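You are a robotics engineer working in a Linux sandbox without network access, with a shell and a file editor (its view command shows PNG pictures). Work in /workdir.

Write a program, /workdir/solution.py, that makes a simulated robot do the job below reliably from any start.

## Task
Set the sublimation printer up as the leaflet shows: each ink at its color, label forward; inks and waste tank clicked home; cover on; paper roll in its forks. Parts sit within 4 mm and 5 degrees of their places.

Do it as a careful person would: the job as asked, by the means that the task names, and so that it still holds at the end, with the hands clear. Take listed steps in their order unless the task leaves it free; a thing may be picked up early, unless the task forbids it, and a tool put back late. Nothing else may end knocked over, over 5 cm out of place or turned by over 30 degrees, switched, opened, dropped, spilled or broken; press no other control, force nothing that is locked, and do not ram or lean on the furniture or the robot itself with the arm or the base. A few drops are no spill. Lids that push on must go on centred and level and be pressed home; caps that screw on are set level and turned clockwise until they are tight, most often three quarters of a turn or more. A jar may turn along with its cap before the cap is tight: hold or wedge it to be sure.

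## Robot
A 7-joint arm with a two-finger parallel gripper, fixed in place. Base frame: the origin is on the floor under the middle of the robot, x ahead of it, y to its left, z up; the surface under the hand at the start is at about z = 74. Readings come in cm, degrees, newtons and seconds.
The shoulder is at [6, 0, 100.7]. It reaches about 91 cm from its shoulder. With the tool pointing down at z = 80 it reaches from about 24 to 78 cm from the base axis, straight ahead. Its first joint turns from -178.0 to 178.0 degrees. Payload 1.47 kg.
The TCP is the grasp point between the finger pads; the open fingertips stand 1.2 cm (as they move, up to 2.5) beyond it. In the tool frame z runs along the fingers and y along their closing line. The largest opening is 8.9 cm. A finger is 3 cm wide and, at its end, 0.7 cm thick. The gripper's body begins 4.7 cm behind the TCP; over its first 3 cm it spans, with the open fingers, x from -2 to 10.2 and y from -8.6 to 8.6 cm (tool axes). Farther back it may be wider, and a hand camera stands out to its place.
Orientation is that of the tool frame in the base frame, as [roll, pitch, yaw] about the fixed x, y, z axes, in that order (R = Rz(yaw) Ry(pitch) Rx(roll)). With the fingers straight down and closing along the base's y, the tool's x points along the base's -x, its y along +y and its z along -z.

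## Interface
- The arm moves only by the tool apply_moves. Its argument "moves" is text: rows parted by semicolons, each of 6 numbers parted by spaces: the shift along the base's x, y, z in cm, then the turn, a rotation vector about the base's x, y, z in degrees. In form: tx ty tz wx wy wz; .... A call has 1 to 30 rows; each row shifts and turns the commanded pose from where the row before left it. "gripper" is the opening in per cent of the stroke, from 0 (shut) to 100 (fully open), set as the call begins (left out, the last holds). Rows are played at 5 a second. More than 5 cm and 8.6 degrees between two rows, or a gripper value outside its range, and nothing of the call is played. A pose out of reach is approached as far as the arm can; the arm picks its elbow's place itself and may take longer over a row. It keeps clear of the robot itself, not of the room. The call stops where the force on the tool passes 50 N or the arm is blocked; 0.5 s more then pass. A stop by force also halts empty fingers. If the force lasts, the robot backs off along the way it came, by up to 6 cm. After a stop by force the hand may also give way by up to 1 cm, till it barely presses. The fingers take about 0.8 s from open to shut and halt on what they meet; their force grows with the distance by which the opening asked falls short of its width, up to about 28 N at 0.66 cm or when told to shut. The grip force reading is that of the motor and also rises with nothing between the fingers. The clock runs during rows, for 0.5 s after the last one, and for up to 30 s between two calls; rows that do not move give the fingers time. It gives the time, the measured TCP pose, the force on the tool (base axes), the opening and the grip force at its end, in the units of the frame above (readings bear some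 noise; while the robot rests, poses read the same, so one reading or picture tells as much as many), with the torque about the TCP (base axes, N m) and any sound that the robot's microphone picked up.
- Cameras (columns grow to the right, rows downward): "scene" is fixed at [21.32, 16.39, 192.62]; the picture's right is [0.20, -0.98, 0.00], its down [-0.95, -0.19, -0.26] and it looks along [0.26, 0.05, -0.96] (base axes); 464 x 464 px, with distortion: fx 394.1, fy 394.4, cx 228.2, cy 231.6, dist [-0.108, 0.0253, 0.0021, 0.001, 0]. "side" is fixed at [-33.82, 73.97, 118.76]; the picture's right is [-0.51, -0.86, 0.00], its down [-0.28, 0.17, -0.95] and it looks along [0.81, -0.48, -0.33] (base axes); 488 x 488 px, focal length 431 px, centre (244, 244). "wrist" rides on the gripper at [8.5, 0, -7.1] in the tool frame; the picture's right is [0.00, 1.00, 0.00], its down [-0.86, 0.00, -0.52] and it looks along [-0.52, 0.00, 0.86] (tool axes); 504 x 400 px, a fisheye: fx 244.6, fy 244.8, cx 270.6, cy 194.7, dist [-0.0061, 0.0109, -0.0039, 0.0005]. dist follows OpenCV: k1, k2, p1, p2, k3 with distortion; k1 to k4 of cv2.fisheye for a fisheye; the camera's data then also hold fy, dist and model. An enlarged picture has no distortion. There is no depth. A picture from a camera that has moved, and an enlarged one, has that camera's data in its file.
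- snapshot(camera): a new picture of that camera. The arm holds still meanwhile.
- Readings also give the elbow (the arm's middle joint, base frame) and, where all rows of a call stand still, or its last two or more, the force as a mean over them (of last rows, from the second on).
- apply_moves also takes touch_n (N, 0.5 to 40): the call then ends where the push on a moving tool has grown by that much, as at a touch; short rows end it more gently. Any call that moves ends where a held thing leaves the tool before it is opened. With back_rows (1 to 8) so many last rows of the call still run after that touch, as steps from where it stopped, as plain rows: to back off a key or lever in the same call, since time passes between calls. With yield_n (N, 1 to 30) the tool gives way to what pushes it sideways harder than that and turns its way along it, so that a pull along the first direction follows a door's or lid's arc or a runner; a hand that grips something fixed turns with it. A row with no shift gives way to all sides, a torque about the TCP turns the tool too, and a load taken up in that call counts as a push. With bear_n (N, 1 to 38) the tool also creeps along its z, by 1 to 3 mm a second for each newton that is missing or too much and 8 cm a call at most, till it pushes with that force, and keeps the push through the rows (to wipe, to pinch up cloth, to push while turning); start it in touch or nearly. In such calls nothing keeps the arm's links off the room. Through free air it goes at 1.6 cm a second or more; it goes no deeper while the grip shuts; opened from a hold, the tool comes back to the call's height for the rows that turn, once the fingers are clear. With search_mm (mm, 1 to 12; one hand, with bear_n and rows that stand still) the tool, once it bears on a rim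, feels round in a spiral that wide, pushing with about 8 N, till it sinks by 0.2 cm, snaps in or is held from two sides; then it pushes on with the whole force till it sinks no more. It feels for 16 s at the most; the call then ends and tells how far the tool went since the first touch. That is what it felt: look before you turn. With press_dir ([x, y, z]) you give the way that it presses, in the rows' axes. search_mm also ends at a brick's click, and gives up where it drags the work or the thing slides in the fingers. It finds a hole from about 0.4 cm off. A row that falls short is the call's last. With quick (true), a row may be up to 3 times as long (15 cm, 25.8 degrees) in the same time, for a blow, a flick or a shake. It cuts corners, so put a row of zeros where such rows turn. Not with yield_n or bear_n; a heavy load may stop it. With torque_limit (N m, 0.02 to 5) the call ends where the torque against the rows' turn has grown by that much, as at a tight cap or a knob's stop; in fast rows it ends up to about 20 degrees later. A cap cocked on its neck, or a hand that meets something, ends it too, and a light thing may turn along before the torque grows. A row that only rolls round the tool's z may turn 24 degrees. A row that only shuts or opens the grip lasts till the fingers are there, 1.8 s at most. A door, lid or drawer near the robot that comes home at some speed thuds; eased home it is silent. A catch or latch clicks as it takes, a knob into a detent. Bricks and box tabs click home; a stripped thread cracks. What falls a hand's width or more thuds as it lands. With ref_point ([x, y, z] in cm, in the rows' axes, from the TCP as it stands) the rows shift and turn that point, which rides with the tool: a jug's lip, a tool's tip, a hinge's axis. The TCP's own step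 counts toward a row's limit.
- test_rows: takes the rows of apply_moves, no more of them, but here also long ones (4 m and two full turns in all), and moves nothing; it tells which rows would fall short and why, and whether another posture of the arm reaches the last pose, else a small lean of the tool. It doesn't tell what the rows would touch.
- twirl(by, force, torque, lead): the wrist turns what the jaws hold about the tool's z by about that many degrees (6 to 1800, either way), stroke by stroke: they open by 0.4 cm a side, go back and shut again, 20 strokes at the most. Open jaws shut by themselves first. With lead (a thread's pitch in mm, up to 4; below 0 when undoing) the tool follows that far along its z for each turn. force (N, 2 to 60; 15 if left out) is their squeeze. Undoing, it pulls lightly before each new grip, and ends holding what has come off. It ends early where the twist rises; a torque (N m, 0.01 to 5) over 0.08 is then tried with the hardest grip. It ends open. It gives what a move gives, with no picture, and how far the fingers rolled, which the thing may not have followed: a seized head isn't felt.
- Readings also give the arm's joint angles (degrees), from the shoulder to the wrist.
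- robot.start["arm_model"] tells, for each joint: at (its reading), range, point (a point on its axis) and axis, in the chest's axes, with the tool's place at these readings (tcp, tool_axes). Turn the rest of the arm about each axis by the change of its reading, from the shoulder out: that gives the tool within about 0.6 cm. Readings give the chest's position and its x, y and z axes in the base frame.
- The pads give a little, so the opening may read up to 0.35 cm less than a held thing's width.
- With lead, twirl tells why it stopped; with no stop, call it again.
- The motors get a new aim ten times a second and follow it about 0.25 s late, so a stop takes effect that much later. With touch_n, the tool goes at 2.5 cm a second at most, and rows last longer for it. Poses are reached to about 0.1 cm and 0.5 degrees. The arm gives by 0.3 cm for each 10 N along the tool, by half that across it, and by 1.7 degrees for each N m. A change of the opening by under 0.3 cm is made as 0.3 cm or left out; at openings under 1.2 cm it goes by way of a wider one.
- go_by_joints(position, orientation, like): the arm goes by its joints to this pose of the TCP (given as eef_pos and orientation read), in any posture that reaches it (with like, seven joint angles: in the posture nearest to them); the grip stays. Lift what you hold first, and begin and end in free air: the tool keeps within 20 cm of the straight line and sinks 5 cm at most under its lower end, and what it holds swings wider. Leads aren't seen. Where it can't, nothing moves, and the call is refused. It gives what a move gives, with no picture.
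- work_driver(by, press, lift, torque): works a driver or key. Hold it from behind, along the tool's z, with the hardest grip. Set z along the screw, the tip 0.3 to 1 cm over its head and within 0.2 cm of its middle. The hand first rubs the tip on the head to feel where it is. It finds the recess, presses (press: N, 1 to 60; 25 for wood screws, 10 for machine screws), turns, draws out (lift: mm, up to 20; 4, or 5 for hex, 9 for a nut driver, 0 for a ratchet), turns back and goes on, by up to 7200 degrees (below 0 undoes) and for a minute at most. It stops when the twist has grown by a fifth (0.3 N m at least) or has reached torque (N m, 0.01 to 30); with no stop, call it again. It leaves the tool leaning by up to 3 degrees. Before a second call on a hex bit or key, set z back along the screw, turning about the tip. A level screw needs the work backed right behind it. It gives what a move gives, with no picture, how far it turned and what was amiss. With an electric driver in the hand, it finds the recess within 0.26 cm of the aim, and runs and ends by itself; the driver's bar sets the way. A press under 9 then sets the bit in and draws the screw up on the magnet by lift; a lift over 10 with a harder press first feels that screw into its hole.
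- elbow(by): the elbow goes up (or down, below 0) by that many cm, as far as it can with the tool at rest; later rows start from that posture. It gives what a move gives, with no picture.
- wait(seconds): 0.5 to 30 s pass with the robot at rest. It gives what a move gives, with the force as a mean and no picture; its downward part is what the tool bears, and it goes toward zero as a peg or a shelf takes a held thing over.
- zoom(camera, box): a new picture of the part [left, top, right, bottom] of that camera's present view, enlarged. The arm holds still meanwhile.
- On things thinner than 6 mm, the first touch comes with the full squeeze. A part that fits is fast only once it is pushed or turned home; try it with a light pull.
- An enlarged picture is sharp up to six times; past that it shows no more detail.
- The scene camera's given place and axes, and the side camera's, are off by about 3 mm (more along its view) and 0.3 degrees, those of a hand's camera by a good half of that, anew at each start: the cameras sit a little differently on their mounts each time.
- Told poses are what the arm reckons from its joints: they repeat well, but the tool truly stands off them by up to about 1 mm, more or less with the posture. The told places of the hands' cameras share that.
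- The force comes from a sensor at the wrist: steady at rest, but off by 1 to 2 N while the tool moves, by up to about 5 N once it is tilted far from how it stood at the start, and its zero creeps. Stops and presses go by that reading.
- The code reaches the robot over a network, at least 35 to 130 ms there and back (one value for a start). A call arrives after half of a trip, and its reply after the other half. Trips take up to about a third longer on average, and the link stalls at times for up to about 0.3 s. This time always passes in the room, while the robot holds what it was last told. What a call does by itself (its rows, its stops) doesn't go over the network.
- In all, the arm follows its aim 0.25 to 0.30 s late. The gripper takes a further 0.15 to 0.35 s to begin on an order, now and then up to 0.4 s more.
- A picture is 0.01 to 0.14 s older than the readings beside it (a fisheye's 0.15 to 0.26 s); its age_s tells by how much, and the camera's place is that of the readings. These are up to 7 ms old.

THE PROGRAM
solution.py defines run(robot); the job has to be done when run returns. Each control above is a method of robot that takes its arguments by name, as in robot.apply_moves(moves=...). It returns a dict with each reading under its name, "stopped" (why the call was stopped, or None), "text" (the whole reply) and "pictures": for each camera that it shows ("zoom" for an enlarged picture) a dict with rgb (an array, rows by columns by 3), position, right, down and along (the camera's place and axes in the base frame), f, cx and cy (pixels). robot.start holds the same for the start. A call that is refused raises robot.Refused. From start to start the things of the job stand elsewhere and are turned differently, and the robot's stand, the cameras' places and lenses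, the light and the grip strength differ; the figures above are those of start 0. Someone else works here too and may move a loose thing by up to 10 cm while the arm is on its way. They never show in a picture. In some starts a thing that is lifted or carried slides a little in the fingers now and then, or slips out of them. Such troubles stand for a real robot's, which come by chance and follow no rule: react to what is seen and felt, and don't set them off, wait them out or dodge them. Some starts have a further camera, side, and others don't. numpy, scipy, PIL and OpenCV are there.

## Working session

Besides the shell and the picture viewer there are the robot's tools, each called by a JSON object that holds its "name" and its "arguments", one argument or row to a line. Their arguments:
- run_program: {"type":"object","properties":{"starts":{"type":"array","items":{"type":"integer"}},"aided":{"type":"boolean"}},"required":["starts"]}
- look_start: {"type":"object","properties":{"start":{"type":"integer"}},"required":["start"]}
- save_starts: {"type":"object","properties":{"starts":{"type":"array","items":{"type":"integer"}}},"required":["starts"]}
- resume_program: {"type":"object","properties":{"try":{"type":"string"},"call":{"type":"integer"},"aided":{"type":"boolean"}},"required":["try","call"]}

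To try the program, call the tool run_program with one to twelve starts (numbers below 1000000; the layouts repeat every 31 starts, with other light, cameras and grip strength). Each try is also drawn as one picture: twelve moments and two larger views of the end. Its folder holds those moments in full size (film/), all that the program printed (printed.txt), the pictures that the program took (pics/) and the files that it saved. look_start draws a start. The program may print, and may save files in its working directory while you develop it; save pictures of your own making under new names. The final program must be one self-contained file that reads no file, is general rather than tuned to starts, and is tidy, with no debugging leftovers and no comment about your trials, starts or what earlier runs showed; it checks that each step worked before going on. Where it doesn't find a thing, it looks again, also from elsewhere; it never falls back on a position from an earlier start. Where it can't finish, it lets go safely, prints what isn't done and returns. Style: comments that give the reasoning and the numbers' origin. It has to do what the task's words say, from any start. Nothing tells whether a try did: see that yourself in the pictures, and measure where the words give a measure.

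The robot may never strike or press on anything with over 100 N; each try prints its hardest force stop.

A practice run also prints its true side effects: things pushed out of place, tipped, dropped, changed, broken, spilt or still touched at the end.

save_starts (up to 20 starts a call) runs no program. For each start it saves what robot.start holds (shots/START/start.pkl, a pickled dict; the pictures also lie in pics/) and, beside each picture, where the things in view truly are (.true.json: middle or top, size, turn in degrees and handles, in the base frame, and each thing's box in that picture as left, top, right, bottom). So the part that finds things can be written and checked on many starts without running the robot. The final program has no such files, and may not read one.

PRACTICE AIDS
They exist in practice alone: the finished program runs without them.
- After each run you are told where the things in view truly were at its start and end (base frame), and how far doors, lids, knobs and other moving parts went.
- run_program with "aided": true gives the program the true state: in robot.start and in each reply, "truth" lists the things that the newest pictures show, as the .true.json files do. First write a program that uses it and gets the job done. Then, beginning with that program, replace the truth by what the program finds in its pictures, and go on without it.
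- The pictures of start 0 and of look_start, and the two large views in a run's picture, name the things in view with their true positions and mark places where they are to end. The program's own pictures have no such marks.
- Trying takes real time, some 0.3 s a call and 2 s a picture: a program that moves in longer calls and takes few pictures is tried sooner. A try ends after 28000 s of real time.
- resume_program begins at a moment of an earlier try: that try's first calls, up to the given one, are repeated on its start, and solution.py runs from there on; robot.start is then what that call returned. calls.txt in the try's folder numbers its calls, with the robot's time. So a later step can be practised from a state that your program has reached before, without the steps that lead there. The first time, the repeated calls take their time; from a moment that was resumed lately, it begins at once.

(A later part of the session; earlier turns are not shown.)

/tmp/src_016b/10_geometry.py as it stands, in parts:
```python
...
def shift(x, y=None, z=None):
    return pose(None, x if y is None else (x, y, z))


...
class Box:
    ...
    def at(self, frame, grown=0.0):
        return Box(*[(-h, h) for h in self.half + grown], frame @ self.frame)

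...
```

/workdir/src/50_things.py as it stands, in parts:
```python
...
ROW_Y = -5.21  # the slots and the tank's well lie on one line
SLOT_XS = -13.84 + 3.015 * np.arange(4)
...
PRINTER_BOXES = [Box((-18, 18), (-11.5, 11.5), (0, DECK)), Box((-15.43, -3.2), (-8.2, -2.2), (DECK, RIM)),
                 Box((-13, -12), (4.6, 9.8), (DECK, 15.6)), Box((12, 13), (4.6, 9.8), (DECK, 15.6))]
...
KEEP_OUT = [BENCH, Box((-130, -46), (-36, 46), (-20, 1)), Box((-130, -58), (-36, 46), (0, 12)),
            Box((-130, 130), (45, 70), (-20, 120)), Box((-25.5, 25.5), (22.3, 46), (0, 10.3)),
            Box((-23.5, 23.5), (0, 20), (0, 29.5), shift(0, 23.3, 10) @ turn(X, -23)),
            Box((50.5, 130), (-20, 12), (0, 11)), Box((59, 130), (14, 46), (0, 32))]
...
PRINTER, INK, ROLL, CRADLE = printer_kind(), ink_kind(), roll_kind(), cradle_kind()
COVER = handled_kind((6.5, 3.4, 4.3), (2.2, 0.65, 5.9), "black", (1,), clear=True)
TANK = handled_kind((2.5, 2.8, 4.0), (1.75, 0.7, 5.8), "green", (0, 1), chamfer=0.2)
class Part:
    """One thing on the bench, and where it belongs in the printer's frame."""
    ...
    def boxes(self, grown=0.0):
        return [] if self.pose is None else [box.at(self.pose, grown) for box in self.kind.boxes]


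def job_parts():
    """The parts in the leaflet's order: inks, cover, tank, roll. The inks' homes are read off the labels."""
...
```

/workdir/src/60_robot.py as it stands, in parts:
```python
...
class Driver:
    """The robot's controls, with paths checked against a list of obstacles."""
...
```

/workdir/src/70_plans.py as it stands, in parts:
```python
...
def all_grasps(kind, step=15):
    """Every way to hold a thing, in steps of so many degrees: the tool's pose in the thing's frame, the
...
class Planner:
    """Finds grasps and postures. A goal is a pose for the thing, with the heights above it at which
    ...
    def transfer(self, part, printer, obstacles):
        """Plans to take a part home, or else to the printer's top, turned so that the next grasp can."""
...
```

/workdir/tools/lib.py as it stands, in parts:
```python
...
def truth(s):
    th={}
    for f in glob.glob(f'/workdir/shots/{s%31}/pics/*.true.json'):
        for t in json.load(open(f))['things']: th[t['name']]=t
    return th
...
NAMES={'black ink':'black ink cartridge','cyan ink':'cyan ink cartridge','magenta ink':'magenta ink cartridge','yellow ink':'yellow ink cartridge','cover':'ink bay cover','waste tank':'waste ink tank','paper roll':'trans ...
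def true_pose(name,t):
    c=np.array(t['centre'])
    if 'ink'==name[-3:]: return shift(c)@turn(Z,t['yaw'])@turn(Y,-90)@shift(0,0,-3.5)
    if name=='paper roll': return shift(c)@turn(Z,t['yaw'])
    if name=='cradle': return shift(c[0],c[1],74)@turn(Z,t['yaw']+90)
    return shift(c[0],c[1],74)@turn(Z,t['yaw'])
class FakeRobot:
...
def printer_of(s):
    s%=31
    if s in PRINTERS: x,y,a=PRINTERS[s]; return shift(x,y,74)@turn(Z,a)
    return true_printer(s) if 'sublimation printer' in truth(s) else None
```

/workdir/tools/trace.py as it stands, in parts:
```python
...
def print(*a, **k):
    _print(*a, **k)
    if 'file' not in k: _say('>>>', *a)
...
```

```bash
cd /workdir && cat src/80_scene.py
```

```text
# ----------------------------------------------------------------------------
# Knowing where things are.
# ----------------------------------------------------------------------------

FOUND = 0.45  # a match scores 0.7 to 0.95 on the thing itself
LEVEL = (0.5, 0.5, 0.05, 0.3, 0.3, 5)  # how a thing that stands on a known surface may differ from a guess
LOOSE = (0.5, 0.5, 0.6, 4, 4, 5)  # and one whose support isn't known
DOME = np.array([Z] + [apply(turn(Z, a) @ turn(Y, t), Z) for t in (20, 36, 52) for a in range(0, 360, 30)])


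def spread_out(where, reach, step, yaws, centre):
    """Batches of poses near a pose: shifted on a level grid, and one batch for each turn about the centre."""
    steps = grid(*[np.arange(-reach, reach + 0.01, step)] * 2, [0])
    return [np.array([shift(centre + s) @ turn(Z, yaw) @ shift(-centre) @ where for s in steps]) for yaw in yaws]


def slid_grasp(view, kind, grasp, width, taken_at):
    """The tool's pose in a held thing's frame, if the view shows that this has changed; else None.

    The pads fix all but a slide along them, which gravity drives, and a turn between them.
    """
    pivot = view.tool @ shift(0, 0, fingertip(width) - 1.0)
    rest = inverse(pivot) @ view.tool @ inverse(grasp)
    downs = -np.array([taken_at[2, :3], view.tool[2, :3]])  # in the tool's axes, as it was taken and now
    slides = grid(np.arange(-2, 2.1, 0.2), [0], np.arange(-2, 2.1, 0.2))
    slides = slides[(slides @ downs.T).max(axis=1) > 0.65 * length(slides) - 0.25]
    slides = slides[np.argsort(length(slides))]
    slides = np.roll(slides, len(slides) // 2, axis=0)  # no slide in the middle, as rate_edges wants
    expected = max(view.rate_edges(kind.shape, (pivot @ rest)[None], 0.1)[1].sum(), 30)

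    def rate(changes, slack):
        """Each edge point that is met counts for a change, each that is missed against it, and so does its size."""
        met, in_sight = view.rate_edges(kind.shape, pivot @ np.array([nudge(v) for v in changes]) @ rest, slack)
        return (met - 0.35) * in_sight.sum() / expected - 0.04 * length(changes[:, :3]) - 0.004 * length(changes[:, 3:])

    starts = []
    for angle in range(-30, 31, 5):
        changes = np.c_[slides, np.tile([0, angle, 0], (len(slides), 1))]
        scores = rate(changes, 0.1)
        starts.append((scores.max(), changes[scores.argmax()]))
    starts = [np.zeros(6)] + [change for _, change in sorted(starts, key=lambda pair: -pair[0])[:4]]
    fits = [fit(kind.shape, [view], lambda v, _: inverse(view.camera) @ pivot @ nudge(v) @ rest,
                (0.5, 0.05, 0.5, 0.5, 1.2, 0.5), (0.2, 0.12, 0.08), start) for start in starts]
    change, share = max(fits, key=lambda pair: rate(pair[0][None], 0.05)[0])
    moved = length(apply(nudge(change) @ rest, kind.surface) - apply(rest, kind.surface)).max()
    # So near the lens the measure is good to about 3 mm; a smaller change isn't believed.
    return inverse(pivot @ nudge(change) @ rest) @ view.tool if share > 0.4 and moved > 0.38 else None


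class Scene:
    """The printer and the parts, as last seen."""

    def __init__(self, driver):
        self.driver = driver
        self.printer = None
        self.parts = job_parts()
        self.cradle = Part("cradle", CRADLE)
        self.first_views = self.last_views = []  # from overhead

    def others(self, but):
        return [thing for thing in self.parts + [self.cradle] if thing is not but and thing.pose is not None]

    def obstacles(self, but=None):
        fixed = [box.at(self.printer) for box in PRINTER_BOXES + KEEP_OUT]
        return fixed + [box for thing in self.others(but) for box in thing.boxes()]

    def airspace(self, but=None):
        """The obstacles for a long move, which also stays above anything that may lie on the bench unseen."""
        return self.obstacles(but) + [Box((-46, 52), (-24, 23), (0, 4.5), self.printer)]

    def blinds(self, but=None):
        """What may hide a thing; shrunk a little, so that what lies on it isn't taken for hidden."""
        fixed = PRINTER_BOXES[2:] if but is PRINTER else PRINTER_BOXES
        return [box.at(self.printer, -0.1) for box in fixed] + [box for thing in self.others(but) for box in thing.boxes(-0.2)]

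    def park(self):
        """Draw the arm in, high up and to the side where it hides least of the bench from overhead."""
        driver = self.driver
        camera = camera_pose(driver.cameras["scene"])
        if self.printer is None:
            # The tallest thing near the robot is the printer with its forks, 15.6 cm.
            obstacles = [Box((-200, 200), (-200, 200), (0, BENCH_HEIGHT + 19))]
            middle = camera[:3, 3] + camera[:3, 2] * (BENCH_HEIGHT - camera[2, 3]) / camera[2, 2]
            points = middle + grid(np.arange(-40, 41, 8), np.arange(-40, 41, 8), [4])
            points = points[length((points - driver.arm.shoulder)[:, :2]) > 28]
        else:
            obstacles = self.airspace()
            points = apply(self.printer, grid(np.arange(-45, 51, 6), np.arange(-22, 23, 5.5), [2]))
        q = np.array([[a, *DRAWN_IN, np.clip(driver.joints[6], -150, 150)] for a in range(-130, 111, 10)], float)
        tools, joints, _ = driver.arm.forward(q)
        balls = np.concatenate([driver.arm.links(joints), apply(tools, [(0, 0, 0), (0, 0, -12)])], axis=1) - camera[:3, 3]
        off_ray = length(np.cross(balls[:, :, None], unit(points - camera[:3, 3])))
        cost = 12 * (off_ray < 9).any(axis=1).mean(axis=1) + driver.effort(q)
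        room = driver.clearance(q, obstacles, driver.opening, None)
        driver.travel_to_any(q[room > 3][np.argsort(cost[room > 3])], obstacles)

    def look(self, points, distance, prices=0.0, but=None, airspace=None):
        """Take the hand's camera to where it sees the points; prices are those of the dome's directions."""
        blinds, tools, costs = self.blinds(but), [], []
        for way, price in zip(DOME, prices + np.zeros(len(DOME))):
            eye = points.mean(axis=0) + distance * way
            if np.isfinite(price):
                price += 4 * np.any([box.hides(eye, points) for box in blinds], axis=0).mean()
                for spin in range(0, 360, 45):
                    # Aimed 8 degrees low, so that the target shows above the fingers.
                    tools.append(pose(axes_from(-way, X), eye) @ turn(Z, spin) @ turn(X, -8) @ inverse(self.driver.mount))
                    costs.append(price)
        self.driver.go_to_any(np.array(tools), costs, airspace or self.airspace())
        return self.driver.zoom("wrist", points.mean(axis=0) + 1.35 * (points - points.mean(axis=0)))

    # -- the printer

    def match_printer(self, view, batches, slack):
        def adjust(guess):
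            return refit(PRINTER.shape, [view], guess, (1, 1, 0.05, 0.05, 0.05, 3), reaches=slack * np.array([2, 1.3, 0.8, 0.5]))
        return best_match(view, PRINTER.shape, PRINTER.look, batches, adjust, slack)

    def find_printer(self):
        """Find the printer by its dark ink bay from overhead, or else with the hand's camera; then measure it."""
        driver, self.printer = self.driver, None
        places = grid(np.arange(-30, 100, 0.7), np.arange(-90, 90, 0.7), [BENCH_HEIGHT])
        places = places[np.abs(length((places - driver.arm.shoulder)[:, :2]) - 52) < 30]
        for bearing in (None, 0, 40, -40, 80, -80):
            if bearing is None:
                self.park()
                view = driver.zoom("scene")
            else:
                ceiling = [Box((-200, 200), (-200, 200), (0, BENCH_HEIGHT + 19))]
                driver.travel(np.array([bearing, *DRAWN_IN[:4], 45, 0.0]), ceiling)
                view = driver.zoom("wrist")
            score, found = self.match_printer(view, guesses(view, PRINTER, PRINTER.look, PRINTER.rests, places), 0.6)
            if score > 0.55:
                self.printer = found
                return self.measure_printer()
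        raise Trouble("the printer isn't to be seen")

    def measure_printer(self):
        """Fit the printer and the hand camera's seat together, from three sides; read the slots' colours."""
        driver = self.driver
        driver.mount_error = np.eye(4)
        views = []
        for x, side in ((-8, (-0.5, -0.3)), (0, (0, -0.6)), (8, (0.5, -0.3))):
            points = apply(self.printer, grid((x - 8, x + 8), (-10, 3), [DECK]))
            prices = 4 * length((DOME @ self.printer[:3, :3])[:, :2] - side)
            view = self.look(points, 26, prices).behind(self.blinds(PRINTER))
            score, found = self.match_printer(view, spread_out(self.printer, 1.5, 0.3, (-1, 0, 1), self.printer[:3, 3]), 0.25)
            if score < FOUND:
                raise Trouble("the printer isn't where it seemed to be")
            self.printer = found
            views.append(view)

        def place(v, view):
            return inverse(view.tool @ nudge(v[:6]) @ inverse(view.tool) @ view.camera) @ self.printer @ nudge(v[6:])

        # The spreads: the camera's seat as the data sheet gives it; the printer stands level.
        v, _ = fit(PRINTER.shape, views, place, [0.17] * 6 + [0.5, 0.5, 0.3, 0.05, 0.05, 1], (0.5, 0.3, 0.2, 0.12, 0.08))
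        driver.mount_error, self.printer = nudge(v[:6]), self.printer @ nudge(v[6:])
        shades = np.zeros((4, 4))
        for view, (slot, x), (ink, colour) in itertools.product(views, enumerate(SLOT_XS), enumerate(INK_COLOURS)):
            label = apply(self.printer, grid(x + np.linspace(-0.8, 0.8, 5), np.linspace(-10.6, -9.4, 5), [DECK]))
            if colour != "black" and view.sees(label).all():  # black gets the slot that is left
                shades[ink, slot] += view.values(view.mark(colour), label).mean()
        slots = max(itertools.permutations(range(4)), key=lambda order: shades[range(4), order].sum())
        if shades[range(4), slots][1:].min() < 0.15:
            raise Trouble("the slots' colours can't be read")
        for part in self.parts:
            if part.kind is INK:
                part.home = shift(SLOT_XS[slots[INK_COLOURS.index(part.look.colour)]], ROW_Y, RIM - part.entry)
        # From left to right, so that the hand always has empty slots under it.
        self.parts[:4] = sorted(self.parts[:4], key=lambda part: part.home[0, 3])

    # -- the parts

    def match(self, part, view, batches, spread, earlier=()):
        view = view.behind(self.blinds(part))

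        def adjust(guess):
            return refit(part.kind.shape, [view] + [old.behind(self.blinds(part)) for old in earlier], guess, spread)
        return best_match(view, part.kind.shape, part.look, batches, adjust)

    def confirm(self, part, view, earlier=()):
        """Fit a part near where it is thought to be; gives whether it is there."""
        yaws = (-2, 0, 2) if part.kind.yaw_step < 6 else (-6, 0, 6)
        middle = apply(part.pose, part.kind.middle)
        starts = [part.pose]
        if part.kind is INK and part.look.colour == "black" and not part.facing_known and part.pose[2, 2] < 0.5:
            starts.append(part.pose @ shift(0, 0, INK.top) @ turn(X, 180))  # from afar its two ends look alike
        fits = []
        for start in starts:
            batches = spread_out(start, 0.75, 0.25, yaws, middle)
            if part.level:  # worth a little more, as it takes less to explain
                score, found = self.match(part, view, batches, LEVEL, earlier)
                fits.append((score + 0.12, score, found, True))
            else:
                batches += [shift(0, 0, rise) @ poses for rise in (-0.8, -0.4, 0.4) for poses in batches]
            score, found = self.match(part, view, batches, LOOSE, earlier)
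            fits.append((score, score, found, False))
        fits = [entry for entry in fits if entry[1] > FOUND]
        if fits:
            *_, found, part.level = max(fits, key=lambda entry: entry[0])
            part.put(found)
        return bool(fits)

    def places(self):
        """Grids of where a loose thing may rest: on the bench round the printer, on its top, on its ink bay."""
        places = grid(np.arange(-48, 52, 0.35), np.arange(-23, 24, 0.35), [0])
        under = (np.abs(places[:, :2]) < (18, 11.5)).all(axis=1)
        bay = PRINTER_BOXES[1].distance(places + RIM * Z) < 3
        return [apply(self.printer, level) for level in (places[~under], places[under] + DECK * Z, places[bay] + RIM * Z)]

    def as_at_first(self, points):
        """Whether some points look from overhead as they did before anything was moved."""
        for first, last in zip(self.first_views, self.last_views):
            if (first.sees(points) & last.sees(points)).all():
                change = np.abs(first.values(first.log, points) - last.values(last.log, points)).max(axis=1)
                return np.mean(change > 0.2) < 0.3  # the arm's shadow makes less of a difference
        return False

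    def recognise(self, part, views, anyhow):
        """Search views for a part, lying the usual way on the bench, or anyhow and also on the printer."""
        kind, best = part.kind, (FOUND, None)
        rests = kind.rests if anyhow else kind.rests[:1]
        if kind is ROLL:
            rests = rests + [shift(0, 0, 0.9) @ rests[0]]  # on its cradle
        solids = [box.at(self.printer, -0.3) for box in PRINTER_BOXES + KEEP_OUT]
        solids += [box for thing in self.others(part) if {kind, thing.kind} != {ROLL, CRADLE} for box in thing.boxes(-0.2)]
        inner = kind.middle + 0.6 * (kind.surface - kind.middle)

        def possible(where):
            """Not inside another thing, not twice disproved from near by, and not a piece of the printer."""
            points = apply(where, inner)
            return (gaps(points[None], 0.0, solids)[0] > 0 and len(part.misses_at(where)) < 2
                    and not (anyhow and part.handled and self.as_at_first(points)))

        for view, places in itertools.product(views, self.places()[:3 if anyhow and part.handled else 1]):
            places = places[view.behind(self.blinds(part)).sees(places + apply(rests[0], part.look.middle)[2] * Z)]
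            if len(places):
                batches = [poses for poses in guesses(view, kind, part.look, rests, places) if possible(poses[len(poses) // 2])]
                best = max(best, self.match(part, view, batches, LEVEL), key=lambda pair: pair[0])
        if best[1] is not None:
            part.put(best[1])
            part.level, part.facing_known = kind is not ROLL, False
        return best[1] is not None

    def survey(self):
        """Look over the bench from overhead, in six enlarged pictures, for all loose things."""
        driver = self.driver
        self.park()
        driver.scene_error = np.eye(4)
        view = driver.zoom("scene", apply(self.printer, grid((-20, 20), (-13, 13), [DECK]))).behind(self.blinds(PRINTER))
        score, found = self.match_printer(view, spread_out(self.printer, 1.5, 0.3, [0], self.printer[:3, 3]), 0.3)
        if score < FOUND:
            self.printer = None
            raise Trouble("the printer isn't where it was")
        driver.scene_error = self.printer @ inverse(found)  # the overhead camera is off by up to 1 cm at the bench
        ring = np.array([(21 * np.cos(a), 17 * np.sin(a), 2) for a in np.arange(12) * np.pi / 6])
        views = [driver.zoom("scene", apply(self.printer, ring + middle)) for middle in grid((-32, 0, 32), (-11, 11), [0])]
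        self.first_views, self.last_views = self.first_views or views, views
        # The black things come last, when the others can no longer be mistaken for them.
        loose = sorted((thing for thing in self.parts + [self.cradle] if not thing.done),
                       key=lambda thing: (thing.look.colour == "black", thing.kind is INK))
        for thing in loose:
            if thing.pose is not None:
                points = apply(thing.pose, thing.kind.surface)
                view = max(views, key=lambda view: view.behind(self.blinds(thing)).sees(points).mean())
                known, level = thing.pose, thing.level  # kept if they hold, as the hand's camera saw it better
                thing.pose, thing.level = known if self.confirm(thing, view) else None, level
        for anyhow, thing in itertools.product((False, True), loose):
            if thing.pose is None and (thing.handled or not anyhow):
                self.recognise(thing, views, anyhow)
        roll = self.parts[-1].pose
        if self.cradle.pose is None and roll is not None and roll[2, 3] < self.printer[2, 3] + 5:
            self.cradle.pose = shift(0, 0, self.printer[2, 3] - roll[2, 3]) @ roll  # hidden under the roll

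    def search(self, part):
        """Find a part that has got lost: from overhead, then with the hand's camera all round the printer."""
        self.survey()
        for x, y in ((-9, 17), (9, 17), (-25, 8), (-25, -10), (25, 8), (25, -10), (-9, -18), (9, -18), (0, 0),
                     (-38, 10), (-38, -12), (38, 10), (38, -12)):
            if part.pose is not None:
                return
            points = apply(self.printer, grid((x - 9, x + 9), (y - 5, y + 5), [1 if x or y else DECK + 1]))
            try:
                view = self.look(points, 34)
            except Trouble:
                continue
            if not self.recognise(part, [view], False) and (part.handled or part.setbacks):
                self.recognise(part, [view], True)
        if part.pose is None:
            part.misses = []  # a place may have been ruled out wrongly
            raise Trouble("it isn't to be seen")

    def read_label(self, part, view):
        """Tell an ink's front from its back by the narrow side in view: black print on white, or blank case."""
        eye = apply(inverse(part.pose), view.eye)
        side = np.sign(eye[1])
        zone = apply(part.pose, grid(np.linspace(-0.75, 0.75, 11), [2.5 * side], np.linspace(2.6, 5.2, 19)))
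        zone = zone[view.behind(self.blinds(part)).sees(zone)]
        if (abs(eye[1]) - 2.5) / length(eye) < 0.22 or len(zone) < 70:
            return
        # The print spans 0.8 to 1.2 in logarithms, the blank side under 0.2; anything between is left open.
        contrast = np.ptp(np.percentile(view.values(view.log, zone).min(axis=1), (6, 90)))
        if not 0.25 < contrast < 0.6:
            part.facing_known = True
            if (contrast > 0.4) != (side < 0):
                part.pose = part.pose @ turn(Z, 180)

    def inspect(self, part):
        """Look at a part from near by, from another side than any that showed too little, and measure it."""
        points = apply(part.pose, part.kind.surface)
        points = points[points[:, 2] > points[:, 2].max() - 3.5]  # the rest may be in the printer
        prices = 2 * np.abs(DOME[:, 2] - 0.85)  # a slant shows heights too
        unread = part.kind is INK and not part.facing_known
        if unread:
            sideways = np.abs(DOME @ part.pose[:3, 1])
            prices = np.where(sideways > 0.4, 3 * np.maximum(0.55 - sideways, 0), 6.0)
            points = np.vstack([points, apply(part.pose, grid((-0.5, 0.5), (-2.6, 2.6), np.linspace(3, 5, 6)))])
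        for way in part.misses_at(part.pose):
            prices = prices + 3 * (DOME @ way > 0.87)
        view = self.look(points, 21 + np.ptp(part.kind.surface, axis=0).max() / 2.2, prices, part)
        middle = apply(part.pose, part.kind.middle)
        if not self.confirm(part, view):
            part.misses.append((middle, unit(view.eye - middle)))
            part.pose = None
            raise Trouble("it isn't where it was")
        if unread:
            self.read_label(part, view)
            if not part.facing_known:
                part.misses.append((middle, unit(view.eye - middle)))
                raise Unsure("its label can't be read from here")
        return view

    def offset(self, part):
        """How a part differs from its home: shift (printer's axes) and angle, symmetries allowed for."""
        local = inverse(self.printer @ part.home) @ part.pose
        flips = (0,) if part.kind is INK else (0, 180)
        angle = min(length(difference(turn(Z, flip), local)[3:]) for flip in flips)
        return apply(local, part.kind.middle) - part.kind.middle, angle
```

```bash
cd /workdir && cat src/90_job.py; cat tools/trace.py tools/build.sh tools/log.sh; ls runs
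```

```text
# ----------------------------------------------------------------------------
# The job.
# ----------------------------------------------------------------------------

STEPS = 100  # an untroubled job takes about 25
SETBACKS = 10  # a part is given up after so many steps that failed
# Where a part lands on a rim, it is tried again at these offsets, across and along the fingers' closing
# line. The pads fix it along that line, so it is more likely off across it.
TRIES = ((0, 0), (0.3, 0), (-0.3, 0), (0, 0.25), (0, -0.25), (0.6, 0), (-0.6, 0))


class Job:
    def __init__(self, robot):
        self.driver = Driver(robot)
        self.scene = Scene(self.driver)
        self.planner = Planner(self.driver)
        self.held = None  # the part in the fingers, how it is held and where it was taken

    def hold(self, grasp):
        """Note the tool's pose in the held part's frame."""
        self.held.grasp = grasp
        self.driver.load = apply(inverse(grasp), self.held.part.kind.surface)

    def let_go(self, where):
        """Open the fingers a little, and note where the part is left (None: it has to be looked for)."""
        driver, held = self.driver, self.held
        self.held = driver.load = None
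        held.part.put(where)
        driver.set_opening(max(driver.opening, held.width) + RELEASE_OPENING)

    def check_grip(self):
        if abs(self.driver.opening - self.held.width) > 0.45:
            raise Trouble("it isn't in the fingers")

    def rise(self, least=0.0):
        """Go straight up till the hand and its load are clear of everything."""
        driver = self.driver
        obstacles = self.scene.airspace(self.held and self.held.part)
        heights = least + np.arange(0, 13, 2)
        tools = np.array([shift(0, 0, h) @ driver.tool for h in heights])
        room = hand_gaps(tools, [driver.opening], obstacles, 2.2)
        if self.held:
            room = np.minimum(room, gaps(apply(tools, driver.load), 0.0, obstacles))
        best = np.argmax(np.minimum(room, 2.2))
        if heights[best]:
            driver.glide(tools[best], step=1.5)

    def take(self, part, view):
        """Plan, go over the part, look once more, take it and lift it; gives the goal it was taken for."""
        driver, scene = self.driver, self.scene
        plans = self.planner.transfer(part, scene.printer, scene.obstacles(part))
        if not plans:
            raise Trouble("there is no way to take it")
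        driver.set_opening(plans[0].width + SPARE_OPENING)
        plan = plans[driver.travel_to_any([plan.hover for plan in plans], scene.airspace())]
        driver.set_opening(plan.width + SPARE_OPENING)
        planned = part.pose
        points = apply(planned, part.kind.middle + 1.3 * (part.kind.surface - part.kind.middle))
        if not scene.confirm(part, driver.zoom("wrist", points), [view]):
            raise Trouble("it has been moved")
        start = part.pose @ inverse(planned) @ plan.start
        if hand_gaps(start[None], [plan.width, driver.opening], scene.obstacles(part), -0.15)[0] < -0.15:
            raise Trouble("it doesn't lie as planned")
        driver.settle_at(shift(0, 0, driver.tool[2, 3] - start[2, 3]) @ start)
        if driver.glide(start, touch_n=TOUCH):
            raise Trouble("the hand met something on its way down")
        driver.settle_at(start)
        driver.set_opening(0)
        self.held = SimpleNamespace(part=part, width=plan.width, start=start, hover=plan.hover)
        self.hold(inverse(part.pose) @ start)
        part.handled, part.misses = True, []
        self.check_grip()
        driver.rows(np.array([0, 0, 1.5, 0, 0, 0]), step=0.5)
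        self.rise(4)
        self.check_grip()
        return plan.goal

    def look_in_hand(self):
        """Measure how the held part sits; gives whether it has slid."""
        held = self.held
        self.check_grip()
        kind = held.part.kind
        where = self.driver.tool @ inverse(held.grasp)
        view = self.driver.zoom("wrist", apply(where, kind.middle + 1.3 * (kind.surface - kind.middle)))
        grasp = slid_grasp(view, kind, held.grasp, held.width, held.start)
        if grasp is not None:
            self.hold(grasp)
        return grasp is not None

    def carry(self, goals):
        """Bring the held part over one of the goals; gives the plan."""
        held = self.held
        plans = self.planner.placings(held.part.kind, held.grasp, held.width, goals, self.scene.obstacles(held.part))
        if not plans:
            raise Trouble("it can't be set down the way it is held")
        return plans[self.driver.travel_to_any([plan.above for plan in plans], self.scene.airspace(held.part))]

    def set_down(self, goals):
        """Carry the held part to one of the goals, lower it till it bears or is deep enough, and let go."""
        driver, held, part = self.driver, self.held, self.held.part
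        plan = self.carry(goals)
        for across, along in TRIES:
            if self.look_in_hand():
                plan = self.carry(goals)
            goal = plan.goal
            end = goal.pose @ held.grasp
            end = shift(across * np.cross(Z, end[:3, 1]) + along * end[:3, 1]) @ end
            driver.settle_at(shift(0, 0, goal.entry + 1.4) @ end)
            # Where it is to rest on something, aim lower, so that the touch ends the move.
            driver.glide(shift(0, 0, plan.drop or -0.8) @ end, touch_n=TOUCH, step=0.25)
            self.check_grip()
            height = driver.tool[2, 3] - end[2, 3]
            # A part that clicks is caught by its slot once it is 1 cm in; the others must reach their seat.
            if not goal.entry or height < max(plan.drop + 0.45, goal.entry - 1.0 if part.clicks else 0):
                break
            driver.rows(np.array([0, 0, goal.entry + 2.5 - height, 0, 0, 0]), step=1.0)
        else:
            raise Trouble("it doesn't go in")
        self.let_go(shift(0, 0, height if plan.drop else 0) @ goal.pose)
        part.level = not goal.entry
        part.felt_home = bool(goal.entry) and not part.clicks
        if goal.entry:  # an ink's label is read once more in the slot, before it is pressed
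            part.facing_known = False
        self.rise(3)

    def put_back(self):
        """Set the held part down where it was taken, by the way it came."""
        driver, held = self.driver, self.held
        driver.travel(held.hover, self.scene.airspace(held.part))
        driver.settle_at(shift(0, 0, driver.tool[2, 3] - held.start[2, 3]) @ held.start)
        driver.glide(shift(0, 0, -0.5) @ held.start, touch_n=TOUCH, step=0.4)
        self.let_go(held.part.pose)
        self.rise(3)

    def press(self, part):
        """Push a part down with the shut fingertips, in short steps, till its catch clicks."""
        driver, scene = self.driver, self.scene
        top = scene.printer @ part.home @ shift(0, 0, part.kind.top)
        proud = scene.offset(part)[0][2]
        turns = grid(range(0, 360, 30), (0, 10, -10, 20, -20))
        ends = np.array([top @ turn(Z, yaw) @ turn(X, 180 + tilt) @ shift(0, 0, -fingertip(0)) for yaw, tilt in turns])
        good = hand_gaps(ends, [0], scene.obstacles(part), 0.25) >= 0.25
        driver.set_opening(0)
        end = ends[good][driver.go_to_any(shift(0, 0, proud + 3.5) @ ends[good], np.abs(turns[good, 1]) / 15, scene.airspace())]
        driver.settle_at(shift(0, 0, proud + 1.0) @ end)
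        unloaded = driver.force
        driver.glide(end, touch_n=TOUCH, step=0.3)
        for _ in range(25):
            force = driver.force - unloaded
            # Catches take up to 35 N, and the robot stops at 50. A step of 0.1 cm adds 3.3 N at most.
            if driver.heard_click() or force[2] > 40:
                break
            # The loaded arm bends and drags the part sideways, which would jam it; so give way to that.
            driver.rows(np.r_[0.035 * force[:2], -np.clip((43 - force[2]) / 33, 0.1, 0.4), 0, 0, 0], step=0.25)
        height = driver.tool[2, 3] - end[2, 3]
        part.done = driver.heard_click() and height < 0.5
        part.felt_home = part.done or height < 0.1  # with no click, it must also be seen to be home
        part.put(scene.printer @ part.home @ shift(0, 0, 0 if part.felt_home else height))
        driver.rows(np.array([0, 0, 2.0 + 0.07 * max(force[2], 0), 0, 0, 0]), step=1.0)  # the arm gave 0.7 mm a newton
        self.rise(1)

    def advance(self, part):
        """Look at a part and do the next thing that it needs."""
        scene = self.scene
        if part.pose is None:
            scene.search(part)
        self.driver.set_opening(FULL_OPENING)
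        view = scene.inspect(part)
        miss, angle = scene.offset(part)
        # The task allows 4 mm and 5 degrees. A catch holds its part closer than that; for the loose parts
        # 0.7 mm and 1 degree are kept for what the camera may be off.
        aside, turned = (0.8, 8) if part.clicks else (0.33, 4)
        in_line = length(miss[:2]) < aside and angle < turned
        part.done = part.felt_home = part.felt_home and in_line and miss[2] < 0.5  # depth is better felt than seen
        if part.done:
            return
        if part.clicks and in_line and miss[2] < part.entry - 0.4:
            self.press(part)
        else:
            goal = self.take(part, view)
            self.set_down(home_goals(part, scene.printer) if goal.entry else [goal])

    def recover(self):
        """After trouble: get clear, and put what is still held back where it lay."""
        driver, held = self.driver, self.held
        driver.call("wait", seconds=0.5)
        if held and abs(driver.opening - held.width) > 0.45:
            self.let_go(None)
        if self.scene.printer is not None:
            self.rise()
        if self.held:
            self.put_back()

    def next_part(self):
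        """The part to work on: any ink while one is missing, then the others in the leaflet's order."""
        left = [part for part in self.scene.parts if not part.done]
        inks = [part for part in left if part.kind is INK]
        return min(inks or left[:1], key=lambda part: part.setbacks // 3, default=None)

    def work(self):
        scene, upset, checked = self.scene, True, False
        for _ in range(STEPS):
            part = self.next_part()
            if part is None and not checked:  # the cover lies loose, and the arm has passed it since
                part, checked = scene.parts[4], True
            if part is None or part.setbacks >= SETBACKS:
                break
            try:
                if upset:
                    self.recover()
                    if scene.printer is None:
                        scene.find_printer()
                    scene.survey()
                    upset = False
                else:
                    self.advance(part)
            except Trouble as trouble:
                print(f"{part.name}: {trouble}")
                part.setbacks += 1
                upset = not isinstance(trouble, Unsure)

    def leave(self):
        """End with empty hands, clear of everything."""
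        for step in (self.recover, self.lay_down, self.scene.park):
            try:
                step()
            except Trouble as trouble:
                print(f"Leaving: {trouble}")

    def lay_down(self):
        """The last resort for a part that is still held: lower it till it bears, and open."""
        if self.held:
            self.driver.rows(np.array([0, 0, -30.0, 0, 0, 0]), touch_n=TOUCH)
            self.let_go(None)
            self.rise(5)


def run(robot):
    job = Job(robot)
    job.work()
    job.leave()
    missing = [part.name for part in job.scene.parts if not part.done]
    print("Not done: " + ", ".join(missing) if missing else "The printer is set up.")


# ---- development tracing (not part of the final program) ----
import pickle as _pk, time as _tm, os as _os, traceback as _tb
_log = open('log.txt', 'w'); _views = []; _state = {}
np.set_printoptions(precision=2, suppress=True, linewidth=200)
def _say(*a):
    d = _state.get('driver')
    print(f"[{d.reading['time'] if d else 0:.0f}]", *a, file=_log, flush=True)
def _wrap(cls, name, after=None, before=None):
    old = getattr(cls, name)
    def new(self, *a, **k):
        if before: before(self, *a, **k)
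        r = old(self, *a, **k)
        if after: after(self, r, *a, **k)
        return r
    setattr(cls, name, new)
_oldview = View.__init__
def _vinit(self, picture, camera, blinds=()):
    _oldview(self, picture, camera, blinds); self.number = len(_views)
    _views.append(dict(f=picture['f'], cx=picture['cx'], cy=picture['cy'], jpg=cv2.imencode('.png', picture['rgb'])[1], camera=camera, blinds=[(b.half, b.frame) for b in blinds], marks=[]))
View.__init__ = _vinit
def _rel(P):
    pr = _state['job'].scene.printer
    if P is None: return None
    L = P if pr is None else inverse(pr) @ P
    return np.r_[L[:3, 3], Rotation.from_matrix(L[:3, :3]).as_euler('xyz', degrees=True)] if abs(L[2, 0]) < .9 else np.r_[L[:3, 3], L[:3, 2]]
def _kind(k): return {id(INK): 'INK', id(COVER): 'COVER', id(TANK): 'TANK', id(ROLL): 'ROLL', id(CRADLE): 'CRADLE', id(PRINTER): 'PRINTER'}[id(k)]
import warnings; warnings.simplefilter('ignore', UserWarning)
_wrap(Job, '__init__', lambda s, r, robot: _state.update(driver=s.driver, job=s))
def _call_after(s, r, control, touching=False, **k):
    rd = s.reading
    if rd.get('heard') or rd['stopped'] or length(np.array(rd['wrist_force'])) > 8:
        _say('   ', control, 'z %.2f' % rd['eef_pos'][2], 'F', np.array(rd['wrist_force']), 'w %.2f' % rd['width'], rd.get('heard') or '', (rd['stopped'] or '')[:40])
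    if control == 'go_by_joints' and np.abs(np.array(k['like']) - s.joints).max() > 8: _say('    joints off', np.array(k['like']), s.joints)
    if 'fall' in rd['text'] or 'short' in rd['text']: _say('    TEXT', rd['text'][:300])
_oldcall = Driver.call
def _call(s, control, touching=False, **k):
    try: return _oldcall(s, control, touching, **k)
    finally:
        if control == 'go_by_joints' and s.load is not None: _state.setdefault('carry', []).append(tuple(_rel(s.tool)[:3].round().astype(int).tolist()))
        _call_after(s, None, control, touching, **k)
Driver.call = _call
_oldtravel = Driver.travel
def _travel(s, goal, obstacles):
    try: _oldtravel(s, goal, obstacles)
    except Trouble as t: _say('    travel failed', t, s.joints.round(), goal.round()); raise
    finally:
        if _state.get('carry'): _say('    carried', *_state.pop('carry'))
Driver.travel = _travel
def _match_after(s, r, part, view, batches, spread, earlier=()):
    if r[1] is not None:
        _views[view.number]['marks'].append((_kind(part.kind), part.name, r[0], r[1]))
        if r[0] > 0.25: _say('  match', part.name, 'v%d' % view.number, 'level' if spread is LEVEL else 'loose', '%.2f' % r[0], _rel(r[1]))
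_wrap(Scene, 'match', _match_after)
def _mp(s, r, view, *a):
    if r[1] is not None: _views[view.number]['marks'].append(('PRINTER', 'printer', r[0], r[1]))
    _say('  printer v%d %.2f' % (view.number, r[0]), _rel(r[1]))
_wrap(Scene, 'match_printer', _mp)
_wrap(Scene, 'measure_printer', lambda s, r: _say('printer', difference(np.eye(4), s.printer), 'mount', difference(np.eye(4), s.driver.mount_error), [p.name for p in s.parts[:4]]))
_wrap(Scene, 'survey', lambda s, r: [_say('  survey', p.name, _rel(p.pose)) for p in s.parts + [s.cradle]], lambda s: _say('SURVEY'))
_wrap(Scene, 'confirm', lambda s, r, part, *a: r or _say('  NOT confirmed', part.name))
_wrap(Scene, 'read_label', lambda s, r, part, view: _say('  label', part.facing_known, 'x up' if part.pose[2, 0] > .9 else _rel(part.pose)))
_wrap(Scene, 'offset', lambda s, r, part: length(r[0]) < 5 and _say('  offset', part.name, r[0], '%.1f deg' % r[1]))
_wrap(Planner, 'transfer', lambda s, r, part, *a: _say('PLAN', part.name, len(r), *([] if not r else ['cost %.1f w %.1f lean %.0f/%.0f drop %.1f' % (r[0].cost, r[0].width, lean(r[0].start), lean(r[0].end), r[0].drop), 'home' if r[0].goal.entry else _rel(r[0].goal.pose), r[0].hover.round(), r[0].above.round()])))
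def _lih_before(s, *a): _state['g'] = s.held.grasp
def _lih(s, r, *a):
    _views[-1]['marks'].append((_kind(s.held.part.kind), 'held', 1.0, s.driver.tool @ inverse(s.held.grasp))); _views[-1]['before'] = s.driver.tool @ inverse(_state['g']); _views[-1]['tool'] = s.driver.tool; _views[-1]['width'] = s.held.width
    m = shift(s.held.part.kind.middle)
    _say('  in hand v%d' % (len(_views) - 1), difference(inverse(_state['g']) @ m, inverse(s.held.grasp) @ m), 'w %.2f' % s.driver.opening)
_wrap(Job, 'look_in_hand', _lih, _lih_before)
for _n in ('take', 'set_down', 'press', 'recover', 'advance'):
    _wrap(Job, _n, None, lambda s, *a, _n=_n: _say(_n.upper(), getattr(a[0], 'name', '') if a else ''))
_print = print
def print(*a, **k):
    _print(*a, **k)
    if 'file' not in k: _say('>>>', *a)
_run = run
def run(robot):
    try: _run(robot)
    except Exception: _say(_tb.format_exc()); raise
    finally: _pk.dump(_views, open('views.pkl', 'wb')); _say('cpu %.0f' % _tm.process_time())
#!/bin/bash
cd /workdir
cat src/[0-9]*.py | python -c "import sys;print(sys.stdin.read().rstrip())" > solution.py
[ "$1" = final ] || cat tools/trace.py >> solution.py
python -m py_compile solution.py && wc -l solution.py
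#!/bin/bash
# log.sh RUN FROM TO : condensed log between robot times
grep -v -E "match|survey |printer v|joints off|NOT confirmed cradle" /workdir/runs/$1/log.txt | awk -F'[][]' -v a=${2:-0} -v b=${3:-99999} '$2>=a && $2<=b' | cut -c1-${4:-175}
002_start1
004_start1
005_start1
006_start1
007_start1
008_start1
009_start1
010_start0
010_start10
010_start11
010_start12
010_start2
010_start3
010_start4
010_start5
010_start6
010_start7
010_start8
010_start9
011_start1
012_start1
013_start1
013_start4
014_start1
015_start1
015_start10
015_start4
015_start9
016_start10
016_start11
016_start13
016_start2
016_start3
016_start7
017_start0
017_start15
017_start26
017_start6
017_start7
017_start8
018_start8
019_start5
020_start11
020_start12
020_start14
020_start16
020_start17
020_start18
020_start19
020_start20
020_start21
020_start22
020_start25
020_start8
```

```bash
cd /workdir && for s in 12 14 16 25; do echo == $s; ls runs/020_start$s; tail -5 runs/020_start$s/log.txt | cut -c1-200; cat runs/020_start$s/printed.txt | tail; tail -3 runs/020_start$s/calls.txt | cut -c1-200; done; cat tools/plan_test.py; cat tools/lib.py
```

```text
== 12
calls.txt
film
film.png
log.txt
pics
printed.txt
solution.py
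[64]   match black ink v11 loose 0.96 [-32.55   1.3    1.15   1.    -0.07   0.  ]
[64]   match black ink v11 level 0.74 [-25.56   0.73   1.07  -1.     0.07  -0.  ]
[64]   match black ink v11 loose 0.72 [-25.56   0.75   1.02  -1.     0.07   0.  ]
[64]   label True x up
[64] TAKE black ink
29 63.1 s go_by_joints
30 64.2 s wait
31 64.3 s zoom
== 14
calls.txt
film
film.png
log.txt
pics
printed.txt
solution.py
[64]   match black ink v11 loose 0.97 [-28.94   7.97   1.05   0.9    0.44   0.01]
[64]   match black ink v11 level 0.73 [-22.57  11.07   1.13  -0.9   -0.44  -0.  ]
[64]   match black ink v11 loose 0.75 [-22.57  10.9    1.27  -0.9   -0.43  -0.02]
[64]   label True x up
[64] TAKE black ink
28 62.3 s go_by_joints
29 63.5 s wait
30 63.6 s zoom
== 16
calls.txt
film
film.png
log.txt
pics
printed.txt
solution.py
[25]   survey cover [-29.71   8.56   0.     0.15  -0.04 141.84]
[25]   survey waste tank [ 13.99 -16.68   0.    -0.05  -0.03  73.9 ]
[25]   survey paper roll [27.07  5.35  3.71  0.04 -0.24 87.23]
[25]   survey cradle [27.07  5.35 -0.02  0.04 -0.24 87.23]
[25] ADVANCE black ink
27 53.1 s go_by_joints
28 54.2 s wait
29 54.2 s zoom
== 25
calls.txt
film
film.png
log.txt
pics
printed.txt
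solution.py
[306]   match magenta ink v31 loose 0.95 [-3.12  7.71 11.81  0.86 -0.5   0.02]
[306] TAKE magenta ink
[306] PLAN magenta ink 18 cost 2.7 w 5.0 lean 45/45 drop 1.9 home [ -29.    8.    7.  119.   53.   58. -113.] [-22.  -1.   2. 123.  43.  79.  54.]
[315]   match magenta ink v32 level 0.91 [-3.01  7.67 11.79  0.87 -0.5   0.  ]
[315]   match magenta ink v32 loose 0.91 [-3.01  7.66 11.8   0.87 -0.5  -0.  ]
cyan ink: the hand met something on its way down
205 323.5 s apply_moves
206 325.5 s apply_moves
207 326.7 s apply_moves
exec(open('/workdir/tools/lib.py').read())
for s in map(int,sys.argv[1:]):
    th=truth(s); P=printer_of(s)
    if P is None: continue
    d=Driver(FakeRobot(s)); pl=Planner(d)
    parts=job_parts(); cr=Part('cradle',CRADLE)
    for i in range(4): parts[i].home=shift(SLOT_XS[i],ROW_Y,7.6)
    for p in parts+[cr]: p.pose=true_pose(p.name,th[NAMES[p.name]]) if NAMES[p.name] in th else None
    out=[]
    for p in parts:
        obs=[b.at(P) for b in PRINTER_BOXES+KEEP_OUT]+[b for o in parts+[cr] if o is not p for b in o.boxes()]
        t=time.time(); txt=p.name[:3]
        for k in range(3):
            plans=pl.transfer(p,P,obs)
            if not plans: txt+=' NONE'; break
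            a=plans[0]; txt+=f" [{a.cost-a.goal.cost:.1f} w{a.width:.1f} {lean(a.start):.0f}/{lean(a.end):.0f}{' d%.1f'%a.drop if a.goal.drops[0]!=a.drop else ''}{' U' if pl.unseen(p.kind,a.grasp,a.width) else ''}]"
            p.pose=a.goal.pose
            if a.goal.entry: break
        out.append(txt+f" {time.time()-t:.0f}s")
        p.pose=P@p.home
    print(s,' '.join(out),flush=True)
import glob, json, pickle, time, sys, os
for _f in sorted(glob.glob('/workdir/src/[1-9]*.py')):
    exec(compile(open(_f).read(), _f, 'exec'))
def load_pic(path):
    j=json.load(open(path[:-4]+'.json')); j=j.get('camera',j)
    j['rgb']=cv2.imread(path)[...,::-1].copy(); return j
def truth(s):
    th={}
    for f in glob.glob(f'/workdir/shots/{s%31}/pics/*.true.json'):
        for t in json.load(open(f))['things']: th[t['name']]=t
    return th
def true_printer(s):
    t=truth(s).get('sublimation printer',dict(centre=[0,0],yaw=0)); return shift(*t['centre'][:2],74)@turn(Z,t['yaw'])
def save(f,im): cv2.imwrite(f,np.clip(im,0,255).astype(np.uint8)[...,::-1])
def mont(ims,n):
    h=max(i.shape[0] for i in ims); w=max(i.shape[1] for i in ims)
    M=np.zeros((h*((len(ims)+n-1)//n),w*n,3),np.uint8)
    for k,i in enumerate(ims): M[(k//n)*h:(k//n)*h+i.shape[0],(k%n)*w:(k%n)*w+i.shape[1]]=i if i.ndim==3 else i[...,None]
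    return M
def draw(view,items,im=None,text=''):
    im=np.clip(view.rgb,0,255).astype(np.uint8).copy() if im is None else im
    for shape,P,col in items:
        pts,_=shape.seen_from(apply(inverse(P),view.eye)); pts=apply(P,pts); pts=pts[view.sees(pts)]
        for u in view.pixels(apply(inverse(view.camera),pts)): cv2.circle(im,(int((u[0]-.5)*8),int((u[1]-.5)*8)),8,col,-1,cv2.LINE_AA,3)
    if text: cv2.putText(im,text,(4,16),0,.5,(255,255,0),1,cv2.LINE_AA)
    return im
PRINTERS={13:(51.08,24.26,-45),15:(47.55,34.8,-45),26:(48.28,-18.99,-90),2:(53.6,-23.93,-90),12:(47.34,27.14,-45)}
NAMES={'black ink':'black ink cartridge','cyan ink':'cyan ink cartridge','magenta ink':'magenta ink cartridge','yellow ink':'yellow ink cartridge','cover':'ink bay cover','waste tank':'waste ink tank','paper roll':'transfer paper roll','cradle':'roll cradle'}
def true_pose(name,t):
    c=np.array(t['centre'])
    if 'ink'==name[-3:]: return shift(c)@turn(Z,t['yaw'])@turn(Y,-90)@shift(0,0,-3.5)
    if name=='paper roll': return shift(c)@turn(Z,t['yaw'])
    if name=='cradle': return shift(c[0],c[1],74)@turn(Z,t['yaw']+90)
    return shift(c[0],c[1],74)@turn(Z,t['yaw'])
class FakeRobot:
    class Refused(Exception): pass
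    def __init__(s,n): s.start=pickle.load(open(f'/workdir/shots/{n}/start.pkl','rb'))
def printer_of(s):
    s%=31
    if s in PRINTERS: x,y,a=PRINTERS[s]; return shift(x,y,74)@turn(Z,a)
    return true_printer(s) if 'sublimation printer' in truth(s) else None
```

```bash
cd /workdir && grep -n ">>>" runs/020_start{17,8,19,25,11,18,20,21,22}/log.txt | cut -c1-200; dmesg 2>/dev/null | tail
```

```text
runs/020_start17/log.txt:147:[449] >>> yellow ink: the held thing left the tool; the commanded pose is now the measured one
runs/020_start17/log.txt:232:[683] >>> cover: it doesn't go in
runs/020_start17/log.txt:236:[701] >>> cover: stopped in row 28: the held thing left the tool; the commanded pose is now the measured one
runs/020_start17/log.txt:264:[757] >>> cover: the hand met something
runs/020_start17/log.txt:291:[816] >>> cover: stopped in row 6: the held thing left the tool; the commanded pose is now the measured one
runs/020_start17/log.txt:358:[1023] >>> The printer is set up.
runs/020_start8/log.txt:183:[617] >>> cover: it doesn't go in
runs/020_start8/log.txt:253:[844] >>> The printer is set up.
runs/020_start19/log.txt:176:[599] >>> yellow ink: it doesn't go in
runs/020_start19/log.txt:274:[900] >>> The printer is set up.
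runs/020_start25/log.txt:69:[165] >>> cyan ink: the hand met something on its way down
runs/020_start11/log.txt:66:[175] >>> cyan ink: it isn't in the fingers
runs/020_start11/log.txt:236:[721] >>> The printer is set up.
runs/020_start18/log.txt:218:[700] >>> The printer is set up.
runs/020_start20/log.txt:191:[634] >>> waste tank: stopped in row 4: the held thing left the tool; the commanded pose is now the measured one
runs/020_start20/log.txt:245:[792] >>> The printer is set up.
runs/020_start21/log.txt:212:[719] >>> The printer is set up.
runs/020_start22/log.txt:215:[781] >>> The printer is set up.
```

```bash
cd /workdir && cat > /tmp/mem.py <<'E'
exec(open('/workdir/tools/lib.py').read())
import resource, tracemalloc
def rss(): return resource.getrusage(resource.RUSAGE_SELF).ru_maxrss/1024
print('start',rss())
tracemalloc.start()
def peak(tag):
    c,p=tracemalloc.get_traced_memory(); print(tag,'cur %.0f peak %.0f rss %.0f'%(c/1e6,p/1e6,rss())); tracemalloc.reset_peak()
for k,n in ((INK,'ink'),(COVER,'cover'),(TANK,'tank'),(ROLL,'roll')):
    g=all_grasps(k); peak('all_grasps '+n+' %d'%len(g[0]))
for s in map(int,sys.argv[1:]):
    th=truth(s); P=printer_of(s)
    d=Driver(FakeRobot(s)); pl=Planner(d)
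    parts=job_parts(); cr=Part('cradle',CRADLE)
    for i in range(4): parts[i].home=shift(SLOT_XS[i],ROW_Y,7.6)
    for p in parts+[cr]: p.pose=true_pose(p.name,th[NAMES[p.name]]) if NAMES[p.name] in th else None
    for p in parts:
        obs=[b.at(P) for b in PRINTER_BOXES+KEEP_OUT]+[b for o in parts+[cr] if o is not p for b in o.boxes()]
        if p.pose is None: continue
        plans=pl.transfer(p,P,obs); peak(p.name)
        p.pose=P@p.home
E
python /tmp/mem.py 12 25; cat tools/survey_test.py
```

```text
start 83.25
all_grasps ink 26296 cur 4 peak 25 rss 115
all_grasps cover 7428 cur 5 peak 31 rss 128
all_grasps tank 18666 cur 8 peak 28 rss 128
all_grasps roll 3950 cur 9 peak 14 rss 128
black ink cur 11 peak 186 rss 277
cyan ink cur 11 peak 88 rss 277
magenta ink cur 11 peak 87 rss 277
yellow ink cur 11 peak 83 rss 277
cover cur 11 peak 131 rss 277
waste tank cur 11 peak 53 rss 277
paper roll cur 11 peak 129 rss 277
black ink cur 11 peak 186 rss 280
cyan ink cur 11 peak 87 rss 280
magenta ink cur 11 peak 86 rss 280
yellow ink cur 26 peak 93 rss 280
cover cur 26 peak 146 rss 295
waste tank cur 26 peak 68 rss 295
paper roll cur 27 peak 144 rss 295
"""offline survey on saved runs: survey_test.py run..."""
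exec(open('/workdir/tools/show.py').read())
import re
np.set_printoptions(precision=2,suppress=True,linewidth=200)
def printer_from_log(run):
    l=[l for l in open(f'/workdir/runs/{run}/log.txt') if '] printer [' in l][0]
    return nudge(np.array(l.split('printer [')[1].split(']')[0].split(),float))
old=Scene.match; log=[]
def m(s,part,view,*a,**k):
    r=old(s,part,view,*a,**k); log.append((part.name,r)); return r
Scene.match=m
for run in sys.argv[1:]:
    s=int(run.split('start')[1]); V=views_of(run); th=truth(s); P=printer_from_log(run)
    k=[i for i,r in enumerate(V) if r['camera'][2,3]>150 and r['marks'] and r['marks'][0][0]=='PRINTER'][1]
    views=[load_view(r) for r in V[k+1:k+7]]
    sc=Scene(Driver(FakeRobot(s%31))); sc.printer=P; t=time.time(); txt=''
    loose=sorted(sc.parts+[sc.cradle],key=lambda t:(t.look.colour=='black',t.kind is INK))
    for p in loose:
        log.clear(); sc.recognise(p,views,False)
        if NAMES[p.name] not in th: continue
        T=true_pose(p.name,th[NAMES[p.name]]); mid=lambda Q:apply(Q,p.kind.middle)
        good=[r[0] for n,r in log if r[1] is not None and length(mid(r[1])-mid(T))<2]; bad=[r[0] for n,r in log if r[1] is not None and length(mid(r[1])-mid(T))>=2]
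        flip=p.pose is not None and p.kind is INK and p.pose[:3,2]@T[:3,2]<0.9
        txt+=f" {p.name[:3]} {max(good,default=0):.2f}/{max(bad,default=0):.2f}{'F' if flip else ''}"
    ghost=Part('ghost',INK,look=sc.parts[0].look); log.clear(); sc.recognise(ghost,views,True)
    top=sorted(log,key=lambda e:-e[1][0])[:2]
    print(s,txt,'| ghost',[(round(r[0],2),apply(inverse(P)@r[1],INK.middle).round().tolist()) for n,r in top],f'{time.time()-t:.0f}s',flush=True)
```

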